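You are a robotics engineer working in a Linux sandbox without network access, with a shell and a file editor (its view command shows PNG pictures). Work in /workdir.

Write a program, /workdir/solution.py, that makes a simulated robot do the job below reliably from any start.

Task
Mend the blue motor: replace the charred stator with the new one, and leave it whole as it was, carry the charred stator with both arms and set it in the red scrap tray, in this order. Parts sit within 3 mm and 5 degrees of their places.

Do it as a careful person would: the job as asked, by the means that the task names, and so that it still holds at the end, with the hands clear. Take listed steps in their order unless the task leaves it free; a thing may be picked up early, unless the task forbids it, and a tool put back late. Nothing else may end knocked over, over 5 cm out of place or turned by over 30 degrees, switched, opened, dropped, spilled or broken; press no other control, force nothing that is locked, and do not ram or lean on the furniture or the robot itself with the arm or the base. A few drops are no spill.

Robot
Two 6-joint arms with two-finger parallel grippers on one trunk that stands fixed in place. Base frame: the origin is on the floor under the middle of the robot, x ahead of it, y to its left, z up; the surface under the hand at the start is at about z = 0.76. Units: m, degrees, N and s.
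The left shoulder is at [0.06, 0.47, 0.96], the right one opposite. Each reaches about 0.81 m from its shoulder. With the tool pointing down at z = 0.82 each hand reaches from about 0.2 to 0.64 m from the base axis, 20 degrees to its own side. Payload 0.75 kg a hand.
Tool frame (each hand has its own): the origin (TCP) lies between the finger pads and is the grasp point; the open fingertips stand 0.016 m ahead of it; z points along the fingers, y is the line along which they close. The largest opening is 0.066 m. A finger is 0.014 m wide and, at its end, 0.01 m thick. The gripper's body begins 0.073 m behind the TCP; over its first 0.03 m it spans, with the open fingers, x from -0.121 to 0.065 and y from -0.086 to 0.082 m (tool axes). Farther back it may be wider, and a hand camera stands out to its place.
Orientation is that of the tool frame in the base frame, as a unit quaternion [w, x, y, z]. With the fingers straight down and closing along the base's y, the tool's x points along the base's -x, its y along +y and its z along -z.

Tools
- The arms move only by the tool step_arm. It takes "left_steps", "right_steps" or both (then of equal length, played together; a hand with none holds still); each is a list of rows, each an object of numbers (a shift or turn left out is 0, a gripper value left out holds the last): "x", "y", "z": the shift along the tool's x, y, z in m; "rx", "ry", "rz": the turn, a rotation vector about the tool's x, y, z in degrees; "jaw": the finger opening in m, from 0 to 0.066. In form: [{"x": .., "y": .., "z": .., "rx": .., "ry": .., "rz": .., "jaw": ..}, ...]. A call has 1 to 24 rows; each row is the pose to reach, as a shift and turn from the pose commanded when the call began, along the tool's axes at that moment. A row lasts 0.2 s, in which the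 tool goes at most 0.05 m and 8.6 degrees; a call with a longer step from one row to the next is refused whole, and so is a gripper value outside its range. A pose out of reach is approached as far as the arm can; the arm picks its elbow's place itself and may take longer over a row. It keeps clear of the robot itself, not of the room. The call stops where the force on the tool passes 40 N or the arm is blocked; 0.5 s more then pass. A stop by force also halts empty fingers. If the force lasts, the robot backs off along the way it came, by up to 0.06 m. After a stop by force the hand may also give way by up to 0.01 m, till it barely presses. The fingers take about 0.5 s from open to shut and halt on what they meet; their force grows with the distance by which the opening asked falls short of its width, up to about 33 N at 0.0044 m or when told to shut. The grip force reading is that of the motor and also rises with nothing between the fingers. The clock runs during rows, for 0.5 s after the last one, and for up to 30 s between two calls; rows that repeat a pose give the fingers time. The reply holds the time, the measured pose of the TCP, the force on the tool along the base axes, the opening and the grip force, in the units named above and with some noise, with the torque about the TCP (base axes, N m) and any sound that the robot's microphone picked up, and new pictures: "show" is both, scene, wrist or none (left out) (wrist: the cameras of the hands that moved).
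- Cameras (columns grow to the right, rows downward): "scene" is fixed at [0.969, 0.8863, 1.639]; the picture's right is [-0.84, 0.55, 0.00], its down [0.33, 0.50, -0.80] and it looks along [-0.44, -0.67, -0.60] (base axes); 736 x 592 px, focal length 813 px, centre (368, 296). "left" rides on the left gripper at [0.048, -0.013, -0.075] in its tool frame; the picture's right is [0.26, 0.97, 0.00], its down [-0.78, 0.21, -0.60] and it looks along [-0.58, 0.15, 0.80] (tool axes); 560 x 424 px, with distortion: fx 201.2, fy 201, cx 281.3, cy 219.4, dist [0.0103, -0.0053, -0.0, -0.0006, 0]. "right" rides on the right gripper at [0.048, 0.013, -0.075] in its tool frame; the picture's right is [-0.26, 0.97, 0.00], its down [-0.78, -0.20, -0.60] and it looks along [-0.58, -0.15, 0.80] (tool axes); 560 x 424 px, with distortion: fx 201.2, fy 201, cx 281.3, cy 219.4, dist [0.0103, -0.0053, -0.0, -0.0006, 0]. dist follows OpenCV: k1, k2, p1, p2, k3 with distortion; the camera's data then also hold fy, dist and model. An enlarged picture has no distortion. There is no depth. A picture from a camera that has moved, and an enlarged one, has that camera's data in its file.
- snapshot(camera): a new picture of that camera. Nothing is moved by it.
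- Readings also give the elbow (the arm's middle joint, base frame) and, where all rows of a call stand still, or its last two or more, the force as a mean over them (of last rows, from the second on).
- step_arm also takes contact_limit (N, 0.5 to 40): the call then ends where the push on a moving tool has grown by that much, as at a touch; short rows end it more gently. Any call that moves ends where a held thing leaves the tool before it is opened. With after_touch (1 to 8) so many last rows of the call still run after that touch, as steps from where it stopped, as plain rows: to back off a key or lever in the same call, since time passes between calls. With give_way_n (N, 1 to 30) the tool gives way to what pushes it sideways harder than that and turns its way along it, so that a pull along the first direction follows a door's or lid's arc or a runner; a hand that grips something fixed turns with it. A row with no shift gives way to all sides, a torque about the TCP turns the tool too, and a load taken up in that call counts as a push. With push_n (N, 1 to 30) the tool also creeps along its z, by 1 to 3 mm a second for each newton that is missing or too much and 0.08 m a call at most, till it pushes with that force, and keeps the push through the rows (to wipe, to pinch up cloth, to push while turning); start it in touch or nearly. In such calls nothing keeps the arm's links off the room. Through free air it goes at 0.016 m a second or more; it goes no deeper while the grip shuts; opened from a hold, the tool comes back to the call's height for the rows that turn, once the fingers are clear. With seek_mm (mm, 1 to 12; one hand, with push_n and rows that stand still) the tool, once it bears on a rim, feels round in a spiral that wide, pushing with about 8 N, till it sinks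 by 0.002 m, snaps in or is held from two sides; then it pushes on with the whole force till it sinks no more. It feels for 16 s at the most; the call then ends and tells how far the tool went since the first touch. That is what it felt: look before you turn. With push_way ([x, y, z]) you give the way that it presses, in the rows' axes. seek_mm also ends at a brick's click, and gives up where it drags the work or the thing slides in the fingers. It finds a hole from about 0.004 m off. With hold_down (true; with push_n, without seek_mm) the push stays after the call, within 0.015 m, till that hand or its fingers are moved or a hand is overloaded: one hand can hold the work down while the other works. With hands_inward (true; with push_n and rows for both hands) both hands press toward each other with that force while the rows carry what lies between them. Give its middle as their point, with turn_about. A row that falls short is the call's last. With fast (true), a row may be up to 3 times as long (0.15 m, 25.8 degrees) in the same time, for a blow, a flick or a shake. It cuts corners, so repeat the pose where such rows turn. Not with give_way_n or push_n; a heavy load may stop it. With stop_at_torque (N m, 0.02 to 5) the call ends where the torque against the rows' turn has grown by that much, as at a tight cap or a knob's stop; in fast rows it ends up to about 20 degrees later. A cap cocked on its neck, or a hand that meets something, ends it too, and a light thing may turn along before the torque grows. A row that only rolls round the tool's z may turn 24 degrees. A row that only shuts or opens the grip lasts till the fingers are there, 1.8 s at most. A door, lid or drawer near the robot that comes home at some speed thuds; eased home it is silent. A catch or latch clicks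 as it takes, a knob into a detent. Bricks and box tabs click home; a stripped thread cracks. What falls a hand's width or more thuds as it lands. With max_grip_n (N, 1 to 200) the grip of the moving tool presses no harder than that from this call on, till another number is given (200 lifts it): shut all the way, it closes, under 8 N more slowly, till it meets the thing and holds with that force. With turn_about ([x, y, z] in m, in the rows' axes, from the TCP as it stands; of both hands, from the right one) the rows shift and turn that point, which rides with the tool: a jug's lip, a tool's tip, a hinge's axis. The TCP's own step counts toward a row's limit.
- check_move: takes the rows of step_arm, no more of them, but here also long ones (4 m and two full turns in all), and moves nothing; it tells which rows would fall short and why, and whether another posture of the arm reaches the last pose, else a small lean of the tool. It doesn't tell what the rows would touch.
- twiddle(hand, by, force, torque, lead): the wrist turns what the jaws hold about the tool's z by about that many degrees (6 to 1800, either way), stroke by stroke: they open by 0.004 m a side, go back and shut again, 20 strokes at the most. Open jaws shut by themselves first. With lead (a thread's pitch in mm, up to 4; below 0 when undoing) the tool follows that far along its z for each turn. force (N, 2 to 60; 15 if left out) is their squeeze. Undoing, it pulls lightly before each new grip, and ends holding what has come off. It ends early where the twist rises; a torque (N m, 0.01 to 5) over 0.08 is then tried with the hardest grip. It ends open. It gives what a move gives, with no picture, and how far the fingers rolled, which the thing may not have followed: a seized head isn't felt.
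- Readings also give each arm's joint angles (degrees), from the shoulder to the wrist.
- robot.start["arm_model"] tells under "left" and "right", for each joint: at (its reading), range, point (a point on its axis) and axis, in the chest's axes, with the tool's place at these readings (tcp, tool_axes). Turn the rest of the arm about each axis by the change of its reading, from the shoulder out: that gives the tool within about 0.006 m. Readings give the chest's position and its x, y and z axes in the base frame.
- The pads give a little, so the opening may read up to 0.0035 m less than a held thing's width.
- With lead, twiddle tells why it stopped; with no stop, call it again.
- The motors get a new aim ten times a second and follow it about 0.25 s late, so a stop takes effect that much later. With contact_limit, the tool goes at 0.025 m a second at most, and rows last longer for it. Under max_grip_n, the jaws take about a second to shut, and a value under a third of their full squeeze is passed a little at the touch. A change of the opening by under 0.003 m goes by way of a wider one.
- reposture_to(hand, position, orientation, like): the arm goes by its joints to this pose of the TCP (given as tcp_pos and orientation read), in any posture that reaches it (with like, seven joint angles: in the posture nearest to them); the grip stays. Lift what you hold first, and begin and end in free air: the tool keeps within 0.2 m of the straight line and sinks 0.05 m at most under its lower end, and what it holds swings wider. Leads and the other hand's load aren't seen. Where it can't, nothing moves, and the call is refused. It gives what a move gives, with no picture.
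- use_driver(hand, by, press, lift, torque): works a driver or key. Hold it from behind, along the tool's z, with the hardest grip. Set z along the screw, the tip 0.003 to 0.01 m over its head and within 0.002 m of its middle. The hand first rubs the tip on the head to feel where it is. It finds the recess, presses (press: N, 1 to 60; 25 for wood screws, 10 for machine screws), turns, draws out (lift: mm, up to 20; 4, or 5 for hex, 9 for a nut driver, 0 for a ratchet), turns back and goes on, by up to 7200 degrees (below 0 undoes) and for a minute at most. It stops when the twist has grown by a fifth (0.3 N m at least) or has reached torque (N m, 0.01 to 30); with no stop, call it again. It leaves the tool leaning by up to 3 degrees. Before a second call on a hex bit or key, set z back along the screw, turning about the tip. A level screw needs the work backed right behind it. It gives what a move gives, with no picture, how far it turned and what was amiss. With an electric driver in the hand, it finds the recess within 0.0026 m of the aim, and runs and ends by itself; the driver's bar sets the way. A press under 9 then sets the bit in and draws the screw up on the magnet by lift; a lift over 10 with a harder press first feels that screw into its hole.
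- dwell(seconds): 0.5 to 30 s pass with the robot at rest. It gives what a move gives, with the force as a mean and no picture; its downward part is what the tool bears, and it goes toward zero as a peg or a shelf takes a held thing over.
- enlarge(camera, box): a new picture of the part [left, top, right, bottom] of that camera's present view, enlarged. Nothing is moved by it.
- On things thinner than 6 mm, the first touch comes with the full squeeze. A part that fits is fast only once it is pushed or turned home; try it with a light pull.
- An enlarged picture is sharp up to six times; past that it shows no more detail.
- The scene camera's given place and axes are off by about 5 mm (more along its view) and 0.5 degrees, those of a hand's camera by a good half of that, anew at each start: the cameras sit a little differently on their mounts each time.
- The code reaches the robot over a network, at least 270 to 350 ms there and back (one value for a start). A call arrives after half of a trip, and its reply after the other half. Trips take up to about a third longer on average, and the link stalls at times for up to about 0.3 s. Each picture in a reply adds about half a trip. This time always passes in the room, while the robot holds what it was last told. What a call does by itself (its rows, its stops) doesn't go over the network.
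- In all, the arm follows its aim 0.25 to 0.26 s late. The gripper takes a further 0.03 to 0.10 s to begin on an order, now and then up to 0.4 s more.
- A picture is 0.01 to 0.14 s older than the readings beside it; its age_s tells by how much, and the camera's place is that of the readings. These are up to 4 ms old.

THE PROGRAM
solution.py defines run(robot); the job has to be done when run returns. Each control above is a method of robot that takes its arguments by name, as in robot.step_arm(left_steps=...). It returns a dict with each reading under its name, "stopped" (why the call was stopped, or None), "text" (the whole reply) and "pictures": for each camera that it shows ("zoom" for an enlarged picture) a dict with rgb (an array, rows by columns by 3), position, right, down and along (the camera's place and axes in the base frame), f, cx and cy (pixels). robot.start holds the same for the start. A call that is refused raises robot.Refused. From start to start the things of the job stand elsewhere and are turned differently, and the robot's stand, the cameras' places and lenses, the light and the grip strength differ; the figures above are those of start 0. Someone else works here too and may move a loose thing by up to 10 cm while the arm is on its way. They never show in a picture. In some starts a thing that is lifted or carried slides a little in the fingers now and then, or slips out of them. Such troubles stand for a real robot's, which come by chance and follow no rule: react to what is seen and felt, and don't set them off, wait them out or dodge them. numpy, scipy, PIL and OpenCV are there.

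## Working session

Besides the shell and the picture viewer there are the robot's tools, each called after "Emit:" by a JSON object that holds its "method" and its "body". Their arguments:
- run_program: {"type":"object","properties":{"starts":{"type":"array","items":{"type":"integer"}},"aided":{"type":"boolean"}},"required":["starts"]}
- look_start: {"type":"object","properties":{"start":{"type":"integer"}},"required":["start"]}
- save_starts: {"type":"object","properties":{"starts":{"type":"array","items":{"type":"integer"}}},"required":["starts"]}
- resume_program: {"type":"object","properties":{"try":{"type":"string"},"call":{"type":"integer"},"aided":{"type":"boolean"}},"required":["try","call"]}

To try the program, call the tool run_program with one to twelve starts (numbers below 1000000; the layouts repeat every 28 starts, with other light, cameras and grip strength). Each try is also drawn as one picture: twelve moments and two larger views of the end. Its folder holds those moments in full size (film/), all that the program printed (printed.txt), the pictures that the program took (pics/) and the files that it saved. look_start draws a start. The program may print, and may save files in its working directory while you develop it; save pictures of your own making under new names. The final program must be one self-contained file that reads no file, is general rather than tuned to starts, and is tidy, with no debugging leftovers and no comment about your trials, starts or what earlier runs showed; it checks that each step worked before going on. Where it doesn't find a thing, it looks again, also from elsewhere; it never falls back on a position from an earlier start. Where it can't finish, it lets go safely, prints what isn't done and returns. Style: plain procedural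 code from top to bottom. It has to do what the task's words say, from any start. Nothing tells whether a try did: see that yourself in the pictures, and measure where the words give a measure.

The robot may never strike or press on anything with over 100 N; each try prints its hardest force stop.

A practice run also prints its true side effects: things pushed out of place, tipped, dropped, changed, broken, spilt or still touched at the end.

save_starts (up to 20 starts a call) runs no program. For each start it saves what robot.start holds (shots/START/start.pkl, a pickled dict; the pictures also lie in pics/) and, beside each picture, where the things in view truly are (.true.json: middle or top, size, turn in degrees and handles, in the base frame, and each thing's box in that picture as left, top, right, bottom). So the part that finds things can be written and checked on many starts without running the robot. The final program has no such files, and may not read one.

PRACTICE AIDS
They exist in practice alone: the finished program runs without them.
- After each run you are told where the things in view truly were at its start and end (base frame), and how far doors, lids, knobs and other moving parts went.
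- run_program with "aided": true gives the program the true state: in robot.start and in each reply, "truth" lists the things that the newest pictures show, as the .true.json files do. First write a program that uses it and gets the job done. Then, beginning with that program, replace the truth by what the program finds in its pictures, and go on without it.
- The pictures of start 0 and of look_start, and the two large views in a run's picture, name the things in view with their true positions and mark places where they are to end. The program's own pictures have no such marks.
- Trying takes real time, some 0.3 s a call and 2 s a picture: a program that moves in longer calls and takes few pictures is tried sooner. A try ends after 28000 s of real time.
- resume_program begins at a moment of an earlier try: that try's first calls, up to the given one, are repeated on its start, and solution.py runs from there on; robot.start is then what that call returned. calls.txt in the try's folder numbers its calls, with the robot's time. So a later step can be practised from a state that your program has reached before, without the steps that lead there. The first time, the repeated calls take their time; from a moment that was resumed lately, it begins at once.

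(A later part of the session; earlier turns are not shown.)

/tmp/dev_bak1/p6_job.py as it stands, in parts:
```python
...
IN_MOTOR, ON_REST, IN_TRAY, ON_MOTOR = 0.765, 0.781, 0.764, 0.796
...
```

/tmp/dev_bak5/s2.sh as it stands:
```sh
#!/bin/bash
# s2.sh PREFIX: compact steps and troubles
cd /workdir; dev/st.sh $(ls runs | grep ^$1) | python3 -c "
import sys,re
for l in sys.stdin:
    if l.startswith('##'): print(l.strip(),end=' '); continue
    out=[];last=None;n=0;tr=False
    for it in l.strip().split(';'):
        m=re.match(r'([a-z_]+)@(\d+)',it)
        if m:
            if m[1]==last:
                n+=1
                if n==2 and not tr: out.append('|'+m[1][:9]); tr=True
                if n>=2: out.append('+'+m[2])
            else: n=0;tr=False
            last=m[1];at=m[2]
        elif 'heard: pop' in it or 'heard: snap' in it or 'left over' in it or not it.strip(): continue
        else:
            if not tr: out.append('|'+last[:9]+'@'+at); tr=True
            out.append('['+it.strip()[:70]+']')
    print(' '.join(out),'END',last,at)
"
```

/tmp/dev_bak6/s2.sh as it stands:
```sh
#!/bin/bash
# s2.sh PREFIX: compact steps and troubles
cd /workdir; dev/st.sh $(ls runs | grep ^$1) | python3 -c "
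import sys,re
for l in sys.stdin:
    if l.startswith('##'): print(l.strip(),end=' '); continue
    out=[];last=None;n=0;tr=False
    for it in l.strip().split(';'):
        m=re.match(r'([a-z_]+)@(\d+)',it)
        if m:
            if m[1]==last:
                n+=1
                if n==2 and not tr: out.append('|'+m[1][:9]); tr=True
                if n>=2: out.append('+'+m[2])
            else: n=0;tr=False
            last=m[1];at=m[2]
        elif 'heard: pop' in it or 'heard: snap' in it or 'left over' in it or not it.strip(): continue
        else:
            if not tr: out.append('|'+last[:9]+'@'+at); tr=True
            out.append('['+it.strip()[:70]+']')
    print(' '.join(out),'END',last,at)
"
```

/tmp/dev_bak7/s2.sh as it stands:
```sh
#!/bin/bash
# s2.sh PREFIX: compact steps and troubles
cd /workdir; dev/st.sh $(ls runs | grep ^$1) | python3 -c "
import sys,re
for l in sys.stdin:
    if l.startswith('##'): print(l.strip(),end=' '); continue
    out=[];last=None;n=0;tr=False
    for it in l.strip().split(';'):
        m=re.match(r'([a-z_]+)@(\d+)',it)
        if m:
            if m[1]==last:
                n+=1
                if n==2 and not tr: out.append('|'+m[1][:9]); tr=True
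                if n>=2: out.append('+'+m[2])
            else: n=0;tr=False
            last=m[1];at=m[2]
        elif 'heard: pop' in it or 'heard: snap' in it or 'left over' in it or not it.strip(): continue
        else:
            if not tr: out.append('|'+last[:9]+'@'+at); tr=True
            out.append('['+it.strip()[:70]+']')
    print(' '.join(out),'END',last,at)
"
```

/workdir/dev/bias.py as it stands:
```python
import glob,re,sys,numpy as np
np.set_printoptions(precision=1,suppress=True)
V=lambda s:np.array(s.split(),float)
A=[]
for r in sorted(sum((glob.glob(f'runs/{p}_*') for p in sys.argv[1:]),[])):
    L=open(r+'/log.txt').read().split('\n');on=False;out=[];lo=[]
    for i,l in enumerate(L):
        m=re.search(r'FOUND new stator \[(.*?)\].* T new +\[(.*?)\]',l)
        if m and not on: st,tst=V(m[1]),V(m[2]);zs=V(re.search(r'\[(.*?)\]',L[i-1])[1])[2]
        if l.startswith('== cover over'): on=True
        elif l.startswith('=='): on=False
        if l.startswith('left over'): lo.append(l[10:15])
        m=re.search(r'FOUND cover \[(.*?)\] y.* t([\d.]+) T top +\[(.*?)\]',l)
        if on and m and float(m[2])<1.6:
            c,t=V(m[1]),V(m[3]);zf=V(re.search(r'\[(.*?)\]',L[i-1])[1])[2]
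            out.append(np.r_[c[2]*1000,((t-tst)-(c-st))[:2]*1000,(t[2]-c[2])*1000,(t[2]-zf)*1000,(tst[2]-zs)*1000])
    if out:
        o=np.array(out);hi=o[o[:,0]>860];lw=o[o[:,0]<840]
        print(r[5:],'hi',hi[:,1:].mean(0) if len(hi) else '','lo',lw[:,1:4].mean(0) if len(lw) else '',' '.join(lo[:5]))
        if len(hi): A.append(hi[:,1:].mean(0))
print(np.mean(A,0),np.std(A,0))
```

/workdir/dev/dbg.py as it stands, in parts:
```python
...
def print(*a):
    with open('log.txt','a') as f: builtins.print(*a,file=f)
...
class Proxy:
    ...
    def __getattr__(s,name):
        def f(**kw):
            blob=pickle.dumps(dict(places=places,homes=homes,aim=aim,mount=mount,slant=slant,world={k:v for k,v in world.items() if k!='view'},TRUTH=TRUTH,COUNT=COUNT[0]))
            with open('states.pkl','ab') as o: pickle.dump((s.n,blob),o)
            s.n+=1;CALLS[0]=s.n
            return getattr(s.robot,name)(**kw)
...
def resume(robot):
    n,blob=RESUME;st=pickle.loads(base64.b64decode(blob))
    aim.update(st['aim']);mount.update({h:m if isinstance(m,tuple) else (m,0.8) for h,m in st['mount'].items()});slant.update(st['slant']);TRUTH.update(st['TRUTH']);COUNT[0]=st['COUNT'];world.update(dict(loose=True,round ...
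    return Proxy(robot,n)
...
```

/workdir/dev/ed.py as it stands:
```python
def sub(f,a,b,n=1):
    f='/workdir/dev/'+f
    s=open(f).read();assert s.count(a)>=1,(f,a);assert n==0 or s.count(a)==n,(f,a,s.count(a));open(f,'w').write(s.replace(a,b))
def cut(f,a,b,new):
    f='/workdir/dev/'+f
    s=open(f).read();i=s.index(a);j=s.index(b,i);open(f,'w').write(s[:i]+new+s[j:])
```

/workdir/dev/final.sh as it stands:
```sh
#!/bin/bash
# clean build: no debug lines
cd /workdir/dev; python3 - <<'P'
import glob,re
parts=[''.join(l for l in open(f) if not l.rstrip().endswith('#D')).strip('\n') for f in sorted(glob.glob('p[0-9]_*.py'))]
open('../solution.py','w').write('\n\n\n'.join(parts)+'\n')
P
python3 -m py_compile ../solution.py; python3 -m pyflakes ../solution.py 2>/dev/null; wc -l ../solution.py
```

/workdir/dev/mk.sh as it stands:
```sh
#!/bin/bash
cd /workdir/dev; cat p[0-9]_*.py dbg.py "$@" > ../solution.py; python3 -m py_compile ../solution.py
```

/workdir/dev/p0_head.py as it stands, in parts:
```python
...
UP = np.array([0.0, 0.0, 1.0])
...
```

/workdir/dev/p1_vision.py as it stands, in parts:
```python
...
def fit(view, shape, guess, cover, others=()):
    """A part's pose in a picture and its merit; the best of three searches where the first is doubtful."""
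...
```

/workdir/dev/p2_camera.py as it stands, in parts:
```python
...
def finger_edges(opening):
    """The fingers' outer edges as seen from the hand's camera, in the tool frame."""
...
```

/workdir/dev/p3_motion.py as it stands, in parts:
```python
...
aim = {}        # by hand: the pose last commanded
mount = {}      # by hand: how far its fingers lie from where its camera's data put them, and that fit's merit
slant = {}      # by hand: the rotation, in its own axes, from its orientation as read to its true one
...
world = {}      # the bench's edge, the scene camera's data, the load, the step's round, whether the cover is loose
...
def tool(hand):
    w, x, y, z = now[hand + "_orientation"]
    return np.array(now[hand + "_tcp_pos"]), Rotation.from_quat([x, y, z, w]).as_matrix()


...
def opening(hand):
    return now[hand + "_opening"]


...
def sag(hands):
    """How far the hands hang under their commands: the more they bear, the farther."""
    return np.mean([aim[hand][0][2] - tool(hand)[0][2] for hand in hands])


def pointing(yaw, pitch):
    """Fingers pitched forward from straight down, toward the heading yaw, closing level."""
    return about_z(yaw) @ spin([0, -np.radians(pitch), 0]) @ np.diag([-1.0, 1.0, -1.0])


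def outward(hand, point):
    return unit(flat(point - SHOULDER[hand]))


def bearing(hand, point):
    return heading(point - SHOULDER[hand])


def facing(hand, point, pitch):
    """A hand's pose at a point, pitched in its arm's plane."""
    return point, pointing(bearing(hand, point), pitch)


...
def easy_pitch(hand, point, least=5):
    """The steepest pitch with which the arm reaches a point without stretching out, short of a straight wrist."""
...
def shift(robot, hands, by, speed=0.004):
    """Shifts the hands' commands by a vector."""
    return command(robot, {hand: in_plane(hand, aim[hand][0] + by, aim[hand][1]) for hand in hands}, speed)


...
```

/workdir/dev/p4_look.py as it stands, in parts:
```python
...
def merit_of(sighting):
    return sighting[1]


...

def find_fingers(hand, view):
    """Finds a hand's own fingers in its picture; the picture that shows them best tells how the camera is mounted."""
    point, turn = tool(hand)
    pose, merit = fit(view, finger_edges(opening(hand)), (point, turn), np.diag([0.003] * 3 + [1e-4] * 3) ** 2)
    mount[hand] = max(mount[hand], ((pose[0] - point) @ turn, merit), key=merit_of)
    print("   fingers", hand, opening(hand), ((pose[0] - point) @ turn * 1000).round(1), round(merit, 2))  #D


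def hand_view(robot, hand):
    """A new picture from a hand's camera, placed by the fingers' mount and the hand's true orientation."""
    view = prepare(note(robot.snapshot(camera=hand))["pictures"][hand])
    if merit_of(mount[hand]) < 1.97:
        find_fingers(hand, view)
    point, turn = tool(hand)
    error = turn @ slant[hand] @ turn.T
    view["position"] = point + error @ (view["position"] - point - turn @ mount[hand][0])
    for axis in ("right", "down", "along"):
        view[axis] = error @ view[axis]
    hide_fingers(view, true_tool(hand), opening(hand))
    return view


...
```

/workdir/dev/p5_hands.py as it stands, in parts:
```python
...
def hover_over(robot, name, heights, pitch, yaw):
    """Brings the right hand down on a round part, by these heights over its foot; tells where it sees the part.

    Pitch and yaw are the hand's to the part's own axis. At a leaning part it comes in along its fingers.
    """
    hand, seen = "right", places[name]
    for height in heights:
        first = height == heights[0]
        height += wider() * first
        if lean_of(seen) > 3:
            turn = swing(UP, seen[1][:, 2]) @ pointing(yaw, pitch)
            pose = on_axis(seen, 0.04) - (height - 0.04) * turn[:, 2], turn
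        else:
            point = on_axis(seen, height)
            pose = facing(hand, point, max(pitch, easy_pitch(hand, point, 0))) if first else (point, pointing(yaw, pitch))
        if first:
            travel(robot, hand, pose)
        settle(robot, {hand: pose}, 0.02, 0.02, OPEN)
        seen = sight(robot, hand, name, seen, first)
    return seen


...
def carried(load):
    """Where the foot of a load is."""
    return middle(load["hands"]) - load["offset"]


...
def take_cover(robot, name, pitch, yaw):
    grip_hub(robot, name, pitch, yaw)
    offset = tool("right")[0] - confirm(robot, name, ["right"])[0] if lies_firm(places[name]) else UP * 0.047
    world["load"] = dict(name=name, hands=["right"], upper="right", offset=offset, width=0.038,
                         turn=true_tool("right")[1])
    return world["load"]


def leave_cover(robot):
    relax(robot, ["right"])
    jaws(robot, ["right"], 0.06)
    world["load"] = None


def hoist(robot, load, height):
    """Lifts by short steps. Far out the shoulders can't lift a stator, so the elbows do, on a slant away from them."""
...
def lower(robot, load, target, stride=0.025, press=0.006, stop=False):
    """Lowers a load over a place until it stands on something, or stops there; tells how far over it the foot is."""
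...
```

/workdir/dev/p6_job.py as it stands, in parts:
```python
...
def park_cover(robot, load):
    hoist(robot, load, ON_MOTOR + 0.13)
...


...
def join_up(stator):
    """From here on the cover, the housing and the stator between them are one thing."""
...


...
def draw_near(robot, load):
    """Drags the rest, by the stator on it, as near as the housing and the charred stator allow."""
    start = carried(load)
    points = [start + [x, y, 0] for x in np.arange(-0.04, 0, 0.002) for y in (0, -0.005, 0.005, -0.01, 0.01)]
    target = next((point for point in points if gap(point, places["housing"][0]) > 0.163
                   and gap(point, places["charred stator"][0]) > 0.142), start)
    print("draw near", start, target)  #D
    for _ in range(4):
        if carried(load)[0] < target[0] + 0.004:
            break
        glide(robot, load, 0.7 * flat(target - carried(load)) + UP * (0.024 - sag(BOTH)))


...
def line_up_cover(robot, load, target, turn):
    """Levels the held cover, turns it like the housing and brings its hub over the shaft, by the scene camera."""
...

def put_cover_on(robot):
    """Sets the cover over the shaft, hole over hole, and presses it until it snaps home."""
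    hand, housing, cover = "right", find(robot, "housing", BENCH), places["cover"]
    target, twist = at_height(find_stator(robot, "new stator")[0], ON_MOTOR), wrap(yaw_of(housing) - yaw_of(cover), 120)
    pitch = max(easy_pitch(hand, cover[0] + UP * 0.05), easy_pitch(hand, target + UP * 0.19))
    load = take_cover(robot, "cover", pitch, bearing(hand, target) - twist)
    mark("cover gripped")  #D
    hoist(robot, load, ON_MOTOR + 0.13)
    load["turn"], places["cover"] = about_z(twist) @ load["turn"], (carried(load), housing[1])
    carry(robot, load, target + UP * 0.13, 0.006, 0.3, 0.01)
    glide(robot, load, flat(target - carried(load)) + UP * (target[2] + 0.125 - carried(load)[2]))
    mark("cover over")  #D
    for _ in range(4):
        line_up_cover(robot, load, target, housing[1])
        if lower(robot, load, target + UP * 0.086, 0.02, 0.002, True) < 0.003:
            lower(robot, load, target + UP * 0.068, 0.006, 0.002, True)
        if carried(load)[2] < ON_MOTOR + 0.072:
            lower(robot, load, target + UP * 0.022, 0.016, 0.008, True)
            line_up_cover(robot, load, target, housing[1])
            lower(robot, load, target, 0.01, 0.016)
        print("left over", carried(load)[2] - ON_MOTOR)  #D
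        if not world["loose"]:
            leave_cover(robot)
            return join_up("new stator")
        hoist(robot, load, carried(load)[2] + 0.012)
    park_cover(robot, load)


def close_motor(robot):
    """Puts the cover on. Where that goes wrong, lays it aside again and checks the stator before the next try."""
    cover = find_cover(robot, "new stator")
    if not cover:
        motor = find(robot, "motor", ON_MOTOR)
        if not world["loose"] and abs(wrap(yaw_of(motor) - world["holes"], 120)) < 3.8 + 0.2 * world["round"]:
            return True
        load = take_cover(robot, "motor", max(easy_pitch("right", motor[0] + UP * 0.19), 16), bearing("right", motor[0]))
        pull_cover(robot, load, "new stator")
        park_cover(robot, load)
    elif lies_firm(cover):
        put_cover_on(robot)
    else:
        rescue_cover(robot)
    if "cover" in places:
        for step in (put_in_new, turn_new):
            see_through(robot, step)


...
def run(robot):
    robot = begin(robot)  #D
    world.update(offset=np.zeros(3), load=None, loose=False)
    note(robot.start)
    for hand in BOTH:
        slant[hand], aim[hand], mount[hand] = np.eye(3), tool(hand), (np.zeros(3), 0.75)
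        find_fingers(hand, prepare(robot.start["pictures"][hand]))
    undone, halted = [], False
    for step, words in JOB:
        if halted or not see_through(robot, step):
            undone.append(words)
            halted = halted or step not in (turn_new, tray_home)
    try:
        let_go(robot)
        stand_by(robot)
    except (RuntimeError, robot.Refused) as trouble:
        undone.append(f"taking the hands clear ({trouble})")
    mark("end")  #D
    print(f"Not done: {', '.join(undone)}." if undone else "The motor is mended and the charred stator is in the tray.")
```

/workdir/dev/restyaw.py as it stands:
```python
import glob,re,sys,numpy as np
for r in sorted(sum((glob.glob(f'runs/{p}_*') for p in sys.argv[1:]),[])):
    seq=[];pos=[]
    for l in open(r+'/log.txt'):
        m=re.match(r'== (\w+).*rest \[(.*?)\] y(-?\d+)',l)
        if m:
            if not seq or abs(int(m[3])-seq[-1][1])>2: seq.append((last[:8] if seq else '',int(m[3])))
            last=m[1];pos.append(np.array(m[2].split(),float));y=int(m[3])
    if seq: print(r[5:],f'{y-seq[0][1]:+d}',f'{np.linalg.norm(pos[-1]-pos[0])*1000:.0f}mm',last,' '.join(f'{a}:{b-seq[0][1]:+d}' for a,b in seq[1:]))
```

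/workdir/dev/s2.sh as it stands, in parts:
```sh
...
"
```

```bash
cd /workdir/dev; cat > /tmp/e.py <<'E'
from ed import *
cut('p4_look.py','def find_fingers','def hand_view','''def finger_offset(hand, view):
    """How far a hand's fingers lie from where its camera's data put them, by the pictures that show them best."""
    point, turn = tool(hand)
    pose, merit = fit(view, finger_edges(opening(hand)), (point, turn), np.diag([0.003] * 3 + [1e-4] * 3) ** 2)
    fingers[hand].append(((pose[0] - point) @ turn, merit))
    print("   fingers", hand, opening(hand), ((pose[0] - point) @ turn * 1000).round(1), round(merit, 2))  #D
    best = max(map(merit_of, fingers[hand]))
    return np.median([offset for offset, merit in fingers[hand] if merit > best - 0.08], 0)


''')
sub('p4_look.py','''    if merit_of(mount[hand]) < 1.97:
        find_fingers(hand, view)
''','')
sub('p4_look.py','turn @ mount[hand][0])','turn @ finger_offset(hand, view))')
sub('p4_look.py',"placed by the fingers' mount and","placed by its own fingers and")
sub('p3_motion.py',"mount = {}      # by hand: how far its fingers lie from where its camera's data put them, and that fit's merit",
 "fingers = {}    # by hand: the sightings of its own fingers in its camera, each an offset and a merit")
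sub('p6_job.py','''        slant[hand], aim[hand], mount[hand] = np.eye(3), tool(hand), (np.zeros(3), 0.75)
        find_fingers(hand, prepare''','''        slant[hand], aim[hand], fingers[hand] = np.eye(3), tool(hand), [(np.zeros(3), 0.75)]
        finger_offset(hand, prepare''')
sub('dbg.py','mount=mount','fingers=fingers')
sub('dbg.py',"mount.update({h:m if isinstance(m,tuple) else (m,0.8) for h,m in st['mount'].items()})","fingers.update(st.get('fingers') or {h:[m if isinstance(m,tuple) else (m,0.8)] for h,m in st['mount'].items()})")
cut('p6_job.py','''    for _ in range(4):
        line_up_cover(robot, load, target, housing[1])
        if lower''','def close_motor','''    for short in (0.001, 0.0035, -0.002, 0.0025):
        if thread_cover(robot, load, target - short * outward(hand, target), housing[1]):
            line_up_cover(robot, load, target, housing[1])
            lower(robot, load, target, 0.01, 0.016)
        print("left over", round(carried(load)[2] - ON_MOTOR, 3))  #D
        if not world["loose"]:
            leave_cover(robot)
            return join_up("new stator")
        shift(robot, [hand], UP * (0.012 - sag([hand])))
        if carried(load)[2] > ON_MOTOR + 0.066 or carried(load)[2] < ON_MOTOR + 0.025:
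            hoist(robot, load, carried(load)[2] + 0.012)
    park_cover(robot, load)


''')
sub('p6_job.py','''def put_cover_on(robot):
    """Sets the cover over the shaft, hole over hole, and presses it until it snaps home."""
''','''def thread_cover(robot, load, target, turn):
    """Lowers the cover down the shaft to just over a place; tells whether it got there without catching."""
    line_up_cover(robot, load, target, turn)
    stages = (0.086, 0.02, 0.002), (0.068, 0.006, 0.002), (0.022, 0.016, 0.008)
    return all(lower(robot, load, target + UP * height, stride, press, True) < 0.003 for height, stride, press in stages)


def put_cover_on(robot):
    """Sets the cover on, hole over hole, and presses it until it snaps home. If it catches, it tries another line."""
''')
sub('p6_job.py','''        if carried(load)[2] > ON_MOTOR + 0.066 or carried(load)[2] < ON_MOTOR + 0.025:
''','''        if not 0.025 < carried(load)[2] - ON_MOTOR < 0.066:
''')
E
PYTHONPATH=. python3 /tmp/e.py; cat ed.py; sed -n '/^def thread_cover/,/^def close_motor/p' p6_job.py; awk 'length>120 && !/#D$/{print FILENAME": "FNR": "length}' p[0-9]*.py; grep -n "mount" p[0-9]*.py; sed -n '/^def let_go/,/^def see_through/p' p6_job.py
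```

```text
def sub(f,a,b,n=1):
    f='/workdir/dev/'+f
    s=open(f).read();assert s.count(a)>=1,(f,a);assert n==0 or s.count(a)==n,(f,a,s.count(a));open(f,'w').write(s.replace(a,b))
def cut(f,a,b,new):
    f='/workdir/dev/'+f
    s=open(f).read();i=s.index(a);j=s.index(b,i);open(f,'w').write(s[:i]+new+s[j:])
def thread_cover(robot, load, target, turn):
    """Lowers the cover down the shaft to just over a place; tells whether it got there without catching."""
    line_up_cover(robot, load, target, turn)
    stages = (0.086, 0.02, 0.002), (0.068, 0.006, 0.002), (0.022, 0.016, 0.008)
    return all(lower(robot, load, target + UP * height, stride, press, True) < 0.003 for height, stride, press in stages)


def put_cover_on(robot):
    """Sets the cover on, hole over hole, and presses it until it snaps home. If it catches, it tries another line."""
    hand, housing, cover = "right", find(robot, "housing", BENCH), places["cover"]
    target, twist = at_height(find_stator(robot, "new stator")[0], ON_MOTOR), wrap(yaw_of(housing) - yaw_of(cover), 120)
    pitch = max(easy_pitch(hand, cover[0] + UP * 0.05), easy_pitch(hand, target + UP * 0.19))
    load = take_cover(robot, "cover", pitch, bearing(hand, target) - twist)
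    mark("cover gripped")  #D
    hoist(robot, load, ON_MOTOR + 0.13)
    load["turn"], places["cover"] = about_z(twist) @ load["turn"], (carried(load), housing[1])
    carry(robot, load, target + UP * 0.13, 0.006, 0.3, 0.01)
    glide(robot, load, flat(target - carried(load)) + UP * (target[2] + 0.125 - carried(load)[2]))
    mark("cover over")  #D
    for short in (0.001, 0.0035, -0.002, 0.0025):
        if thread_cover(robot, load, target - short * outward(hand, target), housing[1]):
            line_up_cover(robot, load, target, housing[1])
            lower(robot, load, target, 0.01, 0.016)
        print("left over", round(carried(load)[2] - ON_MOTOR, 3))  #D
        if not world["loose"]:
            leave_cover(robot)
            return join_up("new stator")
        shift(robot, [hand], UP * (0.012 - sag([hand])))
        if not 0.025 < carried(load)[2] - ON_MOTOR < 0.066:
            hoist(robot, load, carried(load)[2] + 0.012)
    park_cover(robot, load)


def close_motor(robot):
p5_hands.py: 80: 122
p6_job.py: 272: 121
p6_job.py: 308: 121
def let_go(robot):
    """Sets down what the hands still hold, opens them and draws them back."""
    load, world["load"] = world["load"], None
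    if load and load["name"] == "cover" and opening("right") > load["width"] and "stuck" not in load:
        world["load"] = dict(load, stuck=True)
        park_cover(robot, load)
    elif load and any(opening(hand) > load["width"] for hand in load["hands"]):
        if "stuck" in load:
            load["turn"] = in_plane("right", *true_tool("right"))[1]
        lower(robot, dict(load, width=-1), at_height(carried(load), BENCH), 0.012)
    low = [hand for hand in BOTH if tool(hand)[0][2] < CRUISE - 0.04]
    if low:
        relax(robot, low)
        for hand in low:
            jaws(robot, [hand], min(opening(hand) + 0.02, OPEN))
        move(robot, {hand: (tool(hand)[0] + UP * 0.03 - 0.06 * tool(hand)[1][:, 2], true_tool(hand)[1])
                     for hand in low}, 0.012)


def see_through(robot, step):
```

```bash
cd /workdir/dev; cat > /tmp/e.py <<'E'
from ed import *
sub('p5_hands.py','''            pose = facing(hand, point, max(pitch, easy_pitch(hand, point, 0))) if first else (point, pointing(yaw, pitch))
''','''            pose = point, pointing(yaw, pitch)
            if first:
                pose = facing(hand, point, max(pitch, easy_pitch(hand, point, 0)))
''')
sub('p6_job.py','''    stages = (0.086, 0.02, 0.002), (0.068, 0.006, 0.002), (0.022, 0.016, 0.008)
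    return all(lower(robot, load, target + UP * height, stride, press, True) < 0.003 for height, stride, press in stages)
''','''    return all(lower(robot, load, target + UP * height, stride, press, True) < 0.003
               for height, stride, press in ((0.086, 0.02, 0.002), (0.068, 0.006, 0.002), (0.022, 0.016, 0.008)))
''')
sub('p6_job.py','''        load = take_cover(robot, "motor", max(easy_pitch("right", motor[0] + UP * 0.19), 16), bearing("right", motor[0]))
''','''        pitch = max(easy_pitch("right", motor[0] + UP * 0.19), 16)
        load = take_cover(robot, "motor", pitch, bearing("right", motor[0]))
''')
E
PYTHONPATH=. python3 /tmp/e.py; ./final.sh; ./mk.sh e0.py
```

```text
1613 ../solution.py
```

Emit:
{"method": "run_program", "body": {"starts": [108,128,112,115,117,120,121,123,124,125,126,127], "aided": true}}

```text
start 108: the program ran to its end; ended at 847 s after 483 calls; force stops 0; side effects: none; picture: runs/053_start108/film.png
truly, at the start (base frame, m): blue fan bottom cover middle [0.503, -0.196, 0.778], turned -97.0 degrees; new stator middle [0.511, 0.019, 0.853], turned -111.0 degrees; blue fan top cover middle [0.503, -0.196, 0.818], turned -97.0 degrees; charred stator middle [0.503, -0.196, 0.837], turned -97.0 degrees; scrap top [0.51, 0.254, 0.764], turned -94.0 degrees; stator rest middle [0.511, 0.019, 0.775], turned -111.0 degrees; red scrap tray middle [0.51, 0.254, 0.777], turned -94.0 degrees; wire brush middle [0.685, 0.17, 0.78], turned 87.0 degrees
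truly, at the end (base frame, m): blue fan bottom cover middle [0.508, -0.201, 0.778], turned -99.0 degrees; new stator middle [0.508, -0.201, 0.837], turned -99.0 degrees; blue fan top cover middle [0.508, -0.201, 0.818], turned -98.0 degrees; charred stator middle [0.497, 0.226, 0.836], turned -74.0 degrees; scrap top [0.512, 0.252, 0.764], turned -94.0 degrees; red scrap tray middle [0.512, 0.252, 0.777], turned -94.0 degrees
truly, parts that move: tare key slides from 0 (shut) to 2 (open) mm: -0 at the start, -0 to -0 on the way, -0 at the end; turn counter turns from 0 (shut) to 360 (open) degrees: 0 at the start, 0 to 0 on the way, 0 at the end; combination pliers handle turns from 0 (shut) to 32 (open) degrees: 0 at the start, 0 to 0 on the way, 0 at the end

start 128: the program ran to its end; ended at 845 s after 474 calls; force stops 0; side effects: none; picture: runs/053_start128/film.png
truly, at the start (base frame, m): blue fan bottom cover middle [0.585, -0.268, 0.778], turned -109.0 degrees; new stator middle [0.571, -0.017, 0.853], turned -76.0 degrees; blue fan top cover middle [0.585, -0.268, 0.818], turned -109.0 degrees; charred stator middle [0.585, -0.268, 0.837], turned -109.0 degrees; scrap top [0.615, 0.275, 0.764], turned -92.0 degrees; stator rest middle [0.571, -0.017, 0.775], turned -76.0 degrees; red scrap tray middle [0.615, 0.275, 0.777], turned -92.0 degrees
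truly, at the end (base frame, m): blue fan bottom cover middle [0.521, -0.12, 0.778], turned -109.0 degrees; new stator middle [0.588, -0.02, 0.863], turned -76.0 degrees; blue fan rotor ring middle [0.521, -0.12, 0.793], turned -109.0 degrees; blue fan top cover middle [0.598, -0.357, 0.782], turned -109.0 degrees; charred stator middle [0.512, 0.122, 0.832], turned -94.0 degrees; scrap top [0.616, 0.31, 0.764], turned -91.0 degrees; red scrap tray middle [0.616, 0.31, 0.777], turned -91.0 degrees
truly, parts that move: tare key slides from 0 (shut) to 2 (open) mm: -0 at the start, -0 to -0 on the way, -0 at the end; turn counter turns from 0 (shut) to 360 (open) degrees: 0 at the start, 0 to 0 on the way, 0 at the end

start 112: the program ran to its end; ended at 789 s after 448 calls; force stops 0; side effects: none; picture: runs/053_start112/film.png
truly, at the start (base frame, m): blue fan bottom cover middle [0.511, -0.281, 0.778], turned -90.0 degrees; new stator middle [0.509, 0.032, 0.853], turned -55.0 degrees; blue fan top cover middle [0.511, -0.281, 0.818], turned -90.0 degrees; charred stator middle [0.511, -0.281, 0.837], turned -90.0 degrees; scrap top [0.544, 0.28, 0.764], turned -85.0 degrees; stator rest middle [0.509, 0.032, 0.775], turned -55.0 degrees; grey fan top cover middle [0.758, -0.378, 0.833], turned 130.0 degrees; grey fan stator middle [0.758, -0.378, 0.853], turned 130.0 degrees; red scrap tray middle [0.544, 0.28, 0.777], turned -85.0 degrees; grey fan bottom cover middle [0.758, -0.378, 0.794], turned 130.0 degrees; tare key middle [0.704, -0.142, 0.781], slid to -0.0 (shut 0.0, open 0.002); wire brush middle [0.685, 0.17, 0.78], turned 87.0 degrees; notebook middle [0.79, -0.341, 0.768], turned 50.0 degrees
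truly, at the end (base frame, m): blue fan bottom cover middle [0.513, -0.278, 0.778], turned -90.0 degrees; new stator middle [0.513, -0.278, 0.837], turned -90.0 degrees; blue fan top cover middle [0.513, -0.278, 0.818], turned -91.0 degrees; charred stator middle [0.529, 0.249, 0.836], turned -62.0 degrees; scrap top [0.537, 0.272, 0.764], turned -86.0 degrees; red scrap tray middle [0.537, 0.272, 0.777], turned -86.0 degrees
truly, parts that move: tare key slides from 0 (shut) to 2 (open) mm: -0 at the start, -0 to -0 on the way, -0 at the end; turn counter turns from 0 (shut) to 360 (open) degrees: 0 at the start, 0 to 0 on the way, 0 at the end

start 115: the program ran to its end; ended at 826 s after 472 calls; force stops 0; side effects: none; picture: runs/053_start115/film.png
truly, at the start (base frame, m): blue fan bottom cover middle [0.486, -0.246, 0.778], turned -73.0 degrees; new stator middle [0.515, -0.018, 0.853], turned -97.0 degrees; blue fan top cover middle [0.486, -0.246, 0.818], turned -73.0 degrees; charred stator middle [0.486, -0.246, 0.837], turned -73.0 degrees; scrap top [0.519, 0.297, 0.764], turned -97.0 degrees; stator rest middle [0.515, -0.018, 0.775], turned -97.0 degrees; red scrap tray middle [0.519, 0.297, 0.777], turned -97.0 degrees; grey fan top cover middle [0.758, -0.378, 0.833], turned 130.0 degrees; grey fan stator middle [0.758, -0.378, 0.853], turned 130.0 degrees; tare key middle [0.704, -0.142, 0.781], slid to -0.0 (shut 0.0, open 0.002); grey fan bottom cover middle [0.758, -0.378, 0.794], turned 130.0 degrees; wire brush middle [0.685, 0.17, 0.78], turned 87.0 degrees; notebook middle [0.79, -0.341, 0.768], turned 50.0 degrees
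truly, at the end (base frame, m): blue fan bottom cover middle [0.485, -0.244, 0.778], turned -74.0 degrees; new stator middle [0.485, -0.244, 0.837], turned -74.0 degrees; blue fan top cover middle [0.485, -0.244, 0.818], turned -75.0 degrees; charred stator middle [0.506, 0.268, 0.836], turned -60.0 degrees; scrap top [0.517, 0.293, 0.764], turned -97.0 degrees; red scrap tray middle [0.517, 0.293, 0.777], turned -97.0 degrees
truly, parts that move: tare key slides from 0 (shut) to 2 (open) mm: -0 at the start, -0 to -0 on the way, -0 at the end; turn counter turns from 0 (shut) to 360 (open) degrees: 0 at the start, 0 to 0 on the way, 0 at the end

start 117: the program ran to its end; ended at 891 s after 512 calls; force stops 0; side effects: none; picture: runs/053_start117/film.png
truly, at the start (base frame, m): blue fan bottom cover middle [0.517, -0.2, 0.778], turned -95.0 degrees; new stator middle [0.549, 0.01, 0.853], turned -93.0 degrees; blue fan top cover middle [0.517, -0.2, 0.818], turned -95.0 degrees; charred stator middle [0.517, -0.2, 0.837], turned -95.0 degrees; scrap top [0.58, 0.22, 0.764], turned -95.0 degrees; stator rest middle [0.549, 0.01, 0.775], turned -93.0 degrees
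truly, at the end (base frame, m): blue fan bottom cover middle [0.521, -0.204, 0.778], turned -97.0 degrees; new stator middle [0.521, -0.204, 0.837], turned -97.0 degrees; blue fan top cover middle [0.521, -0.204, 0.818], turned -97.0 degrees; charred stator middle [0.573, 0.205, 0.836], turned -70.0 degrees; scrap top [0.584, 0.227, 0.764], turned -93.0 degrees; red scrap tray middle [0.584, 0.227, 0.777], turned -93.0 degrees
truly, parts that move: tare key slides from 0 (shut) to 2 (open) mm: -0 at the start, -0 to -0 on the way, -0 at the end; turn counter turns from 0 (shut) to 360 (open) degrees: 0 at the start, 0 to 0 on the way, 0 at the end

start 120: the program ran to its end; ended at 868 s after 506 calls; force stops 0; side effects: none; picture: runs/053_start120/film.png
truly, at the start (base frame, m): blue fan bottom cover middle [0.558, -0.193, 0.778], turned -92.0 degrees; new stator middle [0.571, -0.004, 0.853], turned -91.0 degrees; blue fan top cover middle [0.558, -0.193, 0.818], turned -92.0 degrees; charred stator middle [0.558, -0.193, 0.837], turned -92.0 degrees; scrap top [0.581, 0.194, 0.764], turned -82.0 degrees; stator rest middle [0.571, -0.004, 0.775], turned -91.0 degrees; red scrap tray middle [0.581, 0.194, 0.777], turned -82.0 degrees
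truly, at the end (base frame, m): blue fan bottom cover middle [0.56, -0.196, 0.778], turned -92.0 degrees; new stator middle [0.56, -0.196, 0.837], turned -92.0 degrees; blue fan top cover middle [0.56, -0.196, 0.818], turned -93.0 degrees; charred stator middle [0.574, 0.171, 0.836], turned -64.0 degrees; scrap top [0.58, 0.19, 0.764], turned -83.0 degrees; red scrap tray middle [0.58, 0.19, 0.777], turned -83.0 degrees
truly, parts that move: tare key slides from 0 (shut) to 2 (open) mm: -0 at the start, -0 to -0 on the way, -0 at the end; turn counter turns from 0 (shut) to 360 (open) degrees: 0 at the start, 0 to 0 on the way, 0 at the end

start 121: the program ran to its end; ended at 948 s after 537 calls; force stops 0; side effects: none; picture: runs/053_start121/film.png
truly, at the start (base frame, m): blue fan bottom cover middle [0.534, -0.256, 0.778], turned -98.0 degrees; new stator middle [0.578, -0.057, 0.853], turned -91.0 degrees; blue fan top cover middle [0.534, -0.256, 0.818], turned -98.0 degrees; charred stator middle [0.534, -0.256, 0.837], turned -98.0 degrees; scrap top [0.589, 0.173, 0.764], turned -92.0 degrees; stator rest middle [0.578, -0.057, 0.775], turned -91.0 degrees; red scrap tray middle [0.589, 0.173, 0.777], turned -92.0 degrees
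truly, at the end (base frame, m): blue fan bottom cover middle [0.537, -0.259, 0.778], turned -100.0 degrees; new stator middle [0.537, -0.259, 0.837], turned -97.0 degrees; blue fan top cover middle [0.537, -0.259, 0.818], turned -99.0 degrees; charred stator middle [0.572, 0.15, 0.836], turned -72.0 degrees; scrap top [0.582, 0.173, 0.764], turned -94.0 degrees; red scrap tray middle [0.582, 0.173, 0.777], turned -94.0 degrees
truly, parts that move: tare key slides from 0 (shut) to 2 (open) mm: -0 at the start, -0 to -0 on the way, -0 at the end

start 123: the program ran to its end; ended at 838 s after 471 calls; force stops 0; side effects: none; picture: runs/053_start123/film.png
truly, at the start (base frame, m): blue fan bottom cover middle [0.509, -0.346, 0.778], turned -91.0 degrees; new stator middle [0.524, -0.048, 0.853], turned -117.0 degrees; blue fan top cover middle [0.509, -0.346, 0.818], turned -91.0 degrees; charred stator middle [0.509, -0.346, 0.837], turned -91.0 degrees; scrap top [0.51, 0.207, 0.764], turned -87.0 degrees; stator rest middle [0.524, -0.048, 0.775], turned -117.0 degrees; red scrap tray middle [0.51, 0.207, 0.777], turned -87.0 degrees; tare key middle [0.704, -0.192, 0.781], slid to -0.0 (shut 0.0, open 0.002)
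truly, at the end (base frame, m): blue fan bottom cover middle [0.509, -0.349, 0.778], turned -93.0 degrees; new stator middle [0.509, -0.349, 0.837], turned -92.0 degrees; blue fan top cover middle [0.509, -0.349, 0.818], turned -93.0 degrees; charred stator middle [0.501, 0.184, 0.836], turned -71.0 degrees; scrap top [0.51, 0.206, 0.764], turned -88.0 degrees; red scrap tray middle [0.51, 0.206, 0.777], turned -88.0 degrees
truly, parts that move: tare key slides from 0 (shut) to 2 (open) mm: -0 at the start, -0 to -0 on the way, -0 at the end; turn counter turns from 0 (shut) to 360 (open) degrees: 0 at the start, 0 to 0 on the way, 0 at the end

start 124: the program ran to its end; ended at 864 s after 495 calls; force stops 0; side effects: none; picture: runs/053_start124/film.png
truly, at the start (base frame, m): blue fan bottom cover middle [0.497, -0.227, 0.778], turned -87.0 degrees; new stator middle [0.506, 0.002, 0.853], turned -98.0 degrees; blue fan top cover middle [0.497, -0.227, 0.818], turned -87.0 degrees; charred stator middle [0.497, -0.227, 0.837], turned -87.0 degrees; scrap top [0.515, 0.277, 0.764], turned -82.0 degrees; stator rest middle [0.506, 0.002, 0.775], turned -98.0 degrees; red scrap tray middle [0.515, 0.277, 0.777], turned -82.0 degrees; wire brush middle [0.685, 0.17, 0.78], turned 87.0 degrees
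truly, at the end (base frame, m): blue fan bottom cover middle [0.497, -0.224, 0.778], turned -89.0 degrees; new stator middle [0.497, -0.224, 0.837], turned -89.0 degrees; blue fan top cover middle [0.497, -0.224, 0.818], turned -88.0 degrees; charred stator middle [0.505, 0.248, 0.836], turned -58.0 degrees; scrap top [0.512, 0.274, 0.764], turned -83.0 degrees; red scrap tray middle [0.512, 0.274, 0.777], turned -83.0 degrees
truly, parts that move: tare key slides from 0 (shut) to 2 (open) mm: -0 at the start, -0 to -0 on the way, -0 at the end; turn counter turns from 0 (shut) to 360 (open) degrees: 0 at the start, 0 to 0 on the way, 0 at the end

start 125: the program ran to its end; ended at 887 s after 499 calls; force stops 0; side effects: none; picture: runs/053_start125/film.png
truly, at the start (base frame, m): blue fan bottom cover middle [0.502, -0.195, 0.778], turned -98.0 degrees; new stator middle [0.548, 0.026, 0.853], turned -96.0 degrees; blue fan top cover middle [0.502, -0.195, 0.818], turned -98.0 degrees; charred stator middle [0.502, -0.195, 0.837], turned -98.0 degrees; scrap top [0.548, 0.297, 0.764], turned -90.0 degrees; stator rest middle [0.548, 0.026, 0.775], turned -96.0 degrees; red scrap tray middle [0.548, 0.297, 0.777], turned -90.0 degrees; grey fan top cover middle [0.758, -0.378, 0.833], turned 130.0 degrees; wire brush middle [0.685, 0.17, 0.78], turned 87.0 degrees; grey fan stator middle [0.758, -0.378, 0.853], turned 130.0 degrees; grey fan bottom cover middle [0.758, -0.378, 0.794], turned 130.0 degrees; tare key middle [0.704, -0.142, 0.781], slid to -0.0 (shut 0.0, open 0.002)
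truly, at the end (base frame, m): blue fan bottom cover middle [0.507, -0.197, 0.778], turned -98.0 degrees; new stator middle [0.508, -0.196, 0.837], turned -98.0 degrees; blue fan top cover middle [0.507, -0.197, 0.818], turned -99.0 degrees; charred stator middle [0.529, 0.264, 0.836], turned -75.0 degrees; scrap top [0.543, 0.287, 0.764], turned -91.0 degrees; red scrap tray middle [0.543, 0.287, 0.777], turned -91.0 degrees
truly, parts that move: tare key slides from 0 (shut) to 2 (open) mm: -0 at the start, -0 to -0 on the way, -0 at the end; turn counter turns from 0 (shut) to 360 (open) degrees: 0 at the start, 0 to 0 on the way, 0 at the end

start 126: the program ran to its end; ended at 824 s after 481 calls; force stops 0; side effects: none; picture: runs/053_start126/film.png
truly, at the start (base frame, m): blue fan bottom cover middle [0.566, -0.216, 0.778], turned -90.0 degrees; new stator middle [0.536, 0.012, 0.853], turned -92.0 degrees; blue fan top cover middle [0.566, -0.216, 0.818], turned -90.0 degrees; charred stator middle [0.566, -0.216, 0.837], turned -90.0 degrees; scrap top [0.564, 0.222, 0.764], turned -90.0 degrees; stator rest middle [0.536, 0.012, 0.775], turned -92.0 degrees; red scrap tray middle [0.564, 0.222, 0.777], turned -90.0 degrees; black cone middle [0.51, -0.88, 0.778], turned -90.0 degrees; cone holder middle [0.54, -0.88, 0.768], turned 0.0 degrees; sample former set middle [0.59, -0.785, 0.823], turned -90.0 degrees; brass thumb nut middle [0.57, -0.88, 0.783], turned -90.0 degrees
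truly, at the end (base frame, m): blue fan bottom cover middle [0.572, -0.222, 0.778], turned -91.0 degrees; new stator middle [0.572, -0.222, 0.837], turned -92.0 degrees; blue fan top cover middle [0.572, -0.222, 0.818], turned -91.0 degrees; charred stator middle [0.551, 0.192, 0.836], turned -70.0 degrees; scrap top [0.561, 0.215, 0.764], turned -91.0 degrees; red scrap tray middle [0.561, 0.215, 0.777], turned -91.0 degrees
truly, parts that move: tare key slides from 0 (shut) to 2 (open) mm: -0 at the start, -0 to -0 on the way, -0 at the end; combination pliers handle turns from 0 (shut) to 32 (open) degrees: 0 at the start, 0 to 0 on the way, 0 at the end; turn counter turns from 0 (shut) to 360 (open) degrees: 0 at the start, 0 to 0 on the way, 0 at the end

start 127: the program ran to its end; ended at 849 s after 477 calls; force stops 0; side effects: none; picture: runs/053_start127/film.png
truly, at the start (base frame, m): blue fan bottom cover middle [0.549, -0.24, 0.778], turned -98.0 degrees; new stator middle [0.568, -0.021, 0.853], turned -106.0 degrees; blue fan top cover middle [0.549, -0.24, 0.818], turned -98.0 degrees; charred stator middle [0.549, -0.24, 0.837], turned -98.0 degrees; scrap top [0.59, 0.228, 0.764], turned -95.0 degrees; stator rest middle [0.568, -0.021, 0.775], turned -106.0 degrees; red scrap tray middle [0.59, 0.228, 0.777], turned -95.0 degrees
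truly, at the end (base frame, m): blue fan bottom cover middle [0.55, -0.242, 0.778], turned -99.0 degrees; new stator middle [0.55, -0.242, 0.837], turned -99.0 degrees; blue fan top cover middle [0.55, -0.242, 0.818], turned -99.0 degrees; charred stator middle [0.577, 0.198, 0.836], turned -75.0 degrees; scrap top [0.586, 0.218, 0.764], turned -96.0 degrees; red scrap tray middle [0.586, 0.218, 0.777], turned -96.0 degrees
truly, parts that move: tare key slides from 0 (shut) to 2 (open) mm: -0 at the start, -0 to -0 on the way, -0 at the end; turn counter turns from 0 (shut) to 360 (open) degrees: 0 at the start, 0 to 0 on the way, 0 at the end
```

```bash
cd /workdir; dev/s2.sh 053; python3 dev/bias.py 053; python3 dev/restyaw.py 053 | cut -c1-60;  tail -1 runs/053_start128/log.txt
```

```text
## 053_start108 |clear_res +343 END end 483
## 053_start112  END end 448
## 053_start115  END end 472
## 053_start117 |open_moto@61 [STOP 146.5 stopped in row 2 (right hand): the held thing left the tool] [the commanded pose is now the measured one] [Trouble: the cover doesn't come off] +141 END end 512
## 053_start120  END end 506
## 053_start121 |push_rest +80 |close_mot@261 [STOP 490.7 stopped in row 2 (right hand): the held thing left the tool] [the commanded pose is now the measured one] [Trouble: the cover slipped out of the fingers] +340 END end 537
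## 053_start123 |take_out_@104 [STOP 220.8 stopped in row 10 (right hand): the held thing left the too] [the commanded pose is now the measured one] |tray_home@436 [left hand out of reach, approached as far as the arm can: row 1 (row 1] [short by 0.0 m and 4.0 degree] END end 471
## 053_start124  END end 495
## 053_start125 |push_rest +62 |close_mot@232 [Trouble: the right hand doesn't see the cover] +308 |tray_home@461 [left hand out of reach, approached as far as the arm can: row 1 (row 1] [short by 0.0 m and 3.0 degree] END end 499
## 053_start126  END end 481
## 053_start127 |tray_home@441 [left hand out of reach, approached as far as the arm can: row 1 (row 1] [short by 0.0 m and 3.0 degree] END end 477
## 053_start128 |put_in_ne@161 [Trouble: the new stator doesn't come up] [Trouble: the new stator has been moved] +240 [left hand out of reach, approached as far as the arm can: row 2 (row 2] [short by 0.004 m and 1.0 degrees)] [Trouble: the arms don't reach that far with the new stator] [left hand out of reach, approached as far as the arm can: row 1 (row 1] [short by 0.005 m and 0.0 degrees)] +300 [left hand out of reach, approached as far as the arm can: row 3 (row 3] [short by 0.007 m and 1.0 degrees)] [left hand out of reach, approached as far as the arm can: row 1 (row 1] [short by 0.005 m and 1.0 degrees)] [left hand out of reach, approached as far as the arm can: row 1 (row 1] [short by 0.005 m and 1.0 degrees)] [left hand out of reach, approached as far as the arm can: row 1 (row 1] [short by 0.005 m and 1.0 degrees)] [left hand out of reach, approached as far as the arm can: row 1 (row 1] [short by 0.005 m and 0.0 degrees)] [Trouble: the new stator doesn't get to its place] +364 [Trouble: the new stator has been moved] +392 [Trouble: the new stator has been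 moved] +420 [Trouble: the new stator has been moved] +444 [Trouble: the new stator has been moved] |end@474 [Not done: seating the new stator, turning the new stator to its place,] END end 474
053_start108 hi [ 0.1  2.8  1.5  0.8 -0.9] lo [0.8 1.8 1.5] -0.00
053_start112 hi [-1.3 -0.8 -1.2 -3.2 -0.4] lo [-1.3 -0.5 -1.7] 0.0
053_start115 hi [ 0.2  0.5 -0.  -1.  -0.5] lo [ 0.1 -0.1 -0.7] -0.00
053_start117 hi [-0.1 -0.3 -0.7 -0.7 -2.8] lo [-0.6 -0.1 -1.6] 0.0
053_start120 hi [-2.8  0.4 -2.9 -3.9 -1.1] lo [-2.2  0.3 -3.4] 0.078 0.078 0.002
053_start121 hi [ 0.1  0.2 -0.4 -1.  -0.8] lo [0.5 0.5 0. ] -0.0
053_start123 hi [ 2.8 -0.2  0.6  0.4 -0.7] lo [1.3 0.6 0.3] -0.00
053_start124 hi [-2.4 -2.5 -2.7 -4.4  0.9] lo [-1.9 -1.7 -3.1] 0.077 0.078 0.002
053_start125 hi [0.6 2.1 1.3 0.6 0.2] lo [0.6 2.6 0.7] -0.00
053_start126 hi [-1.   0.  -0.1 -1.7 -0.6] lo [ 0.5 -0.1 -0.3] -0.0
053_start127 hi [-0.9 -0.5 -0.1 -2.1 -0.6] lo [-0.9 -0.7 -1. ] -0.0
[-0.4  0.2 -0.4 -1.5 -0.7] [1.5 1.3 1.3 1.7 0.9]
053_start108 -6 9mm end clear_re:-5 rest_hom:-8
053_start112 +5 5mm end clear_re:+4
053_start115 +0 12mm end 
053_start117 +9 11mm end clear_re:+3 rest_hom:+8
053_start120 +3 8mm end rest_hom:+3
053_start121 +1 6mm end push_res:+7 clear_re:+3
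053_start123 +3 11mm end push_res:+5
053_start124 +0 7mm end clear_re:-3 rest_hom:+0
053_start125 +1 12mm end clear_re:-6 rest_hom:+1
053_start126 +12 16mm end over:-3 clear_re:+0 rest_hom:+11
053_start127 +4 9mm end push_res:+3
053_start128 +2 66mm end 
Not done: seating the new stator, turning the new stator to its place, closing the motor, putting the motor back, making room in front of the stator rest, making way for the tray, fetching the tray, setting the charred stator in the tray, putting the tray back, putting the stator rest back.
```

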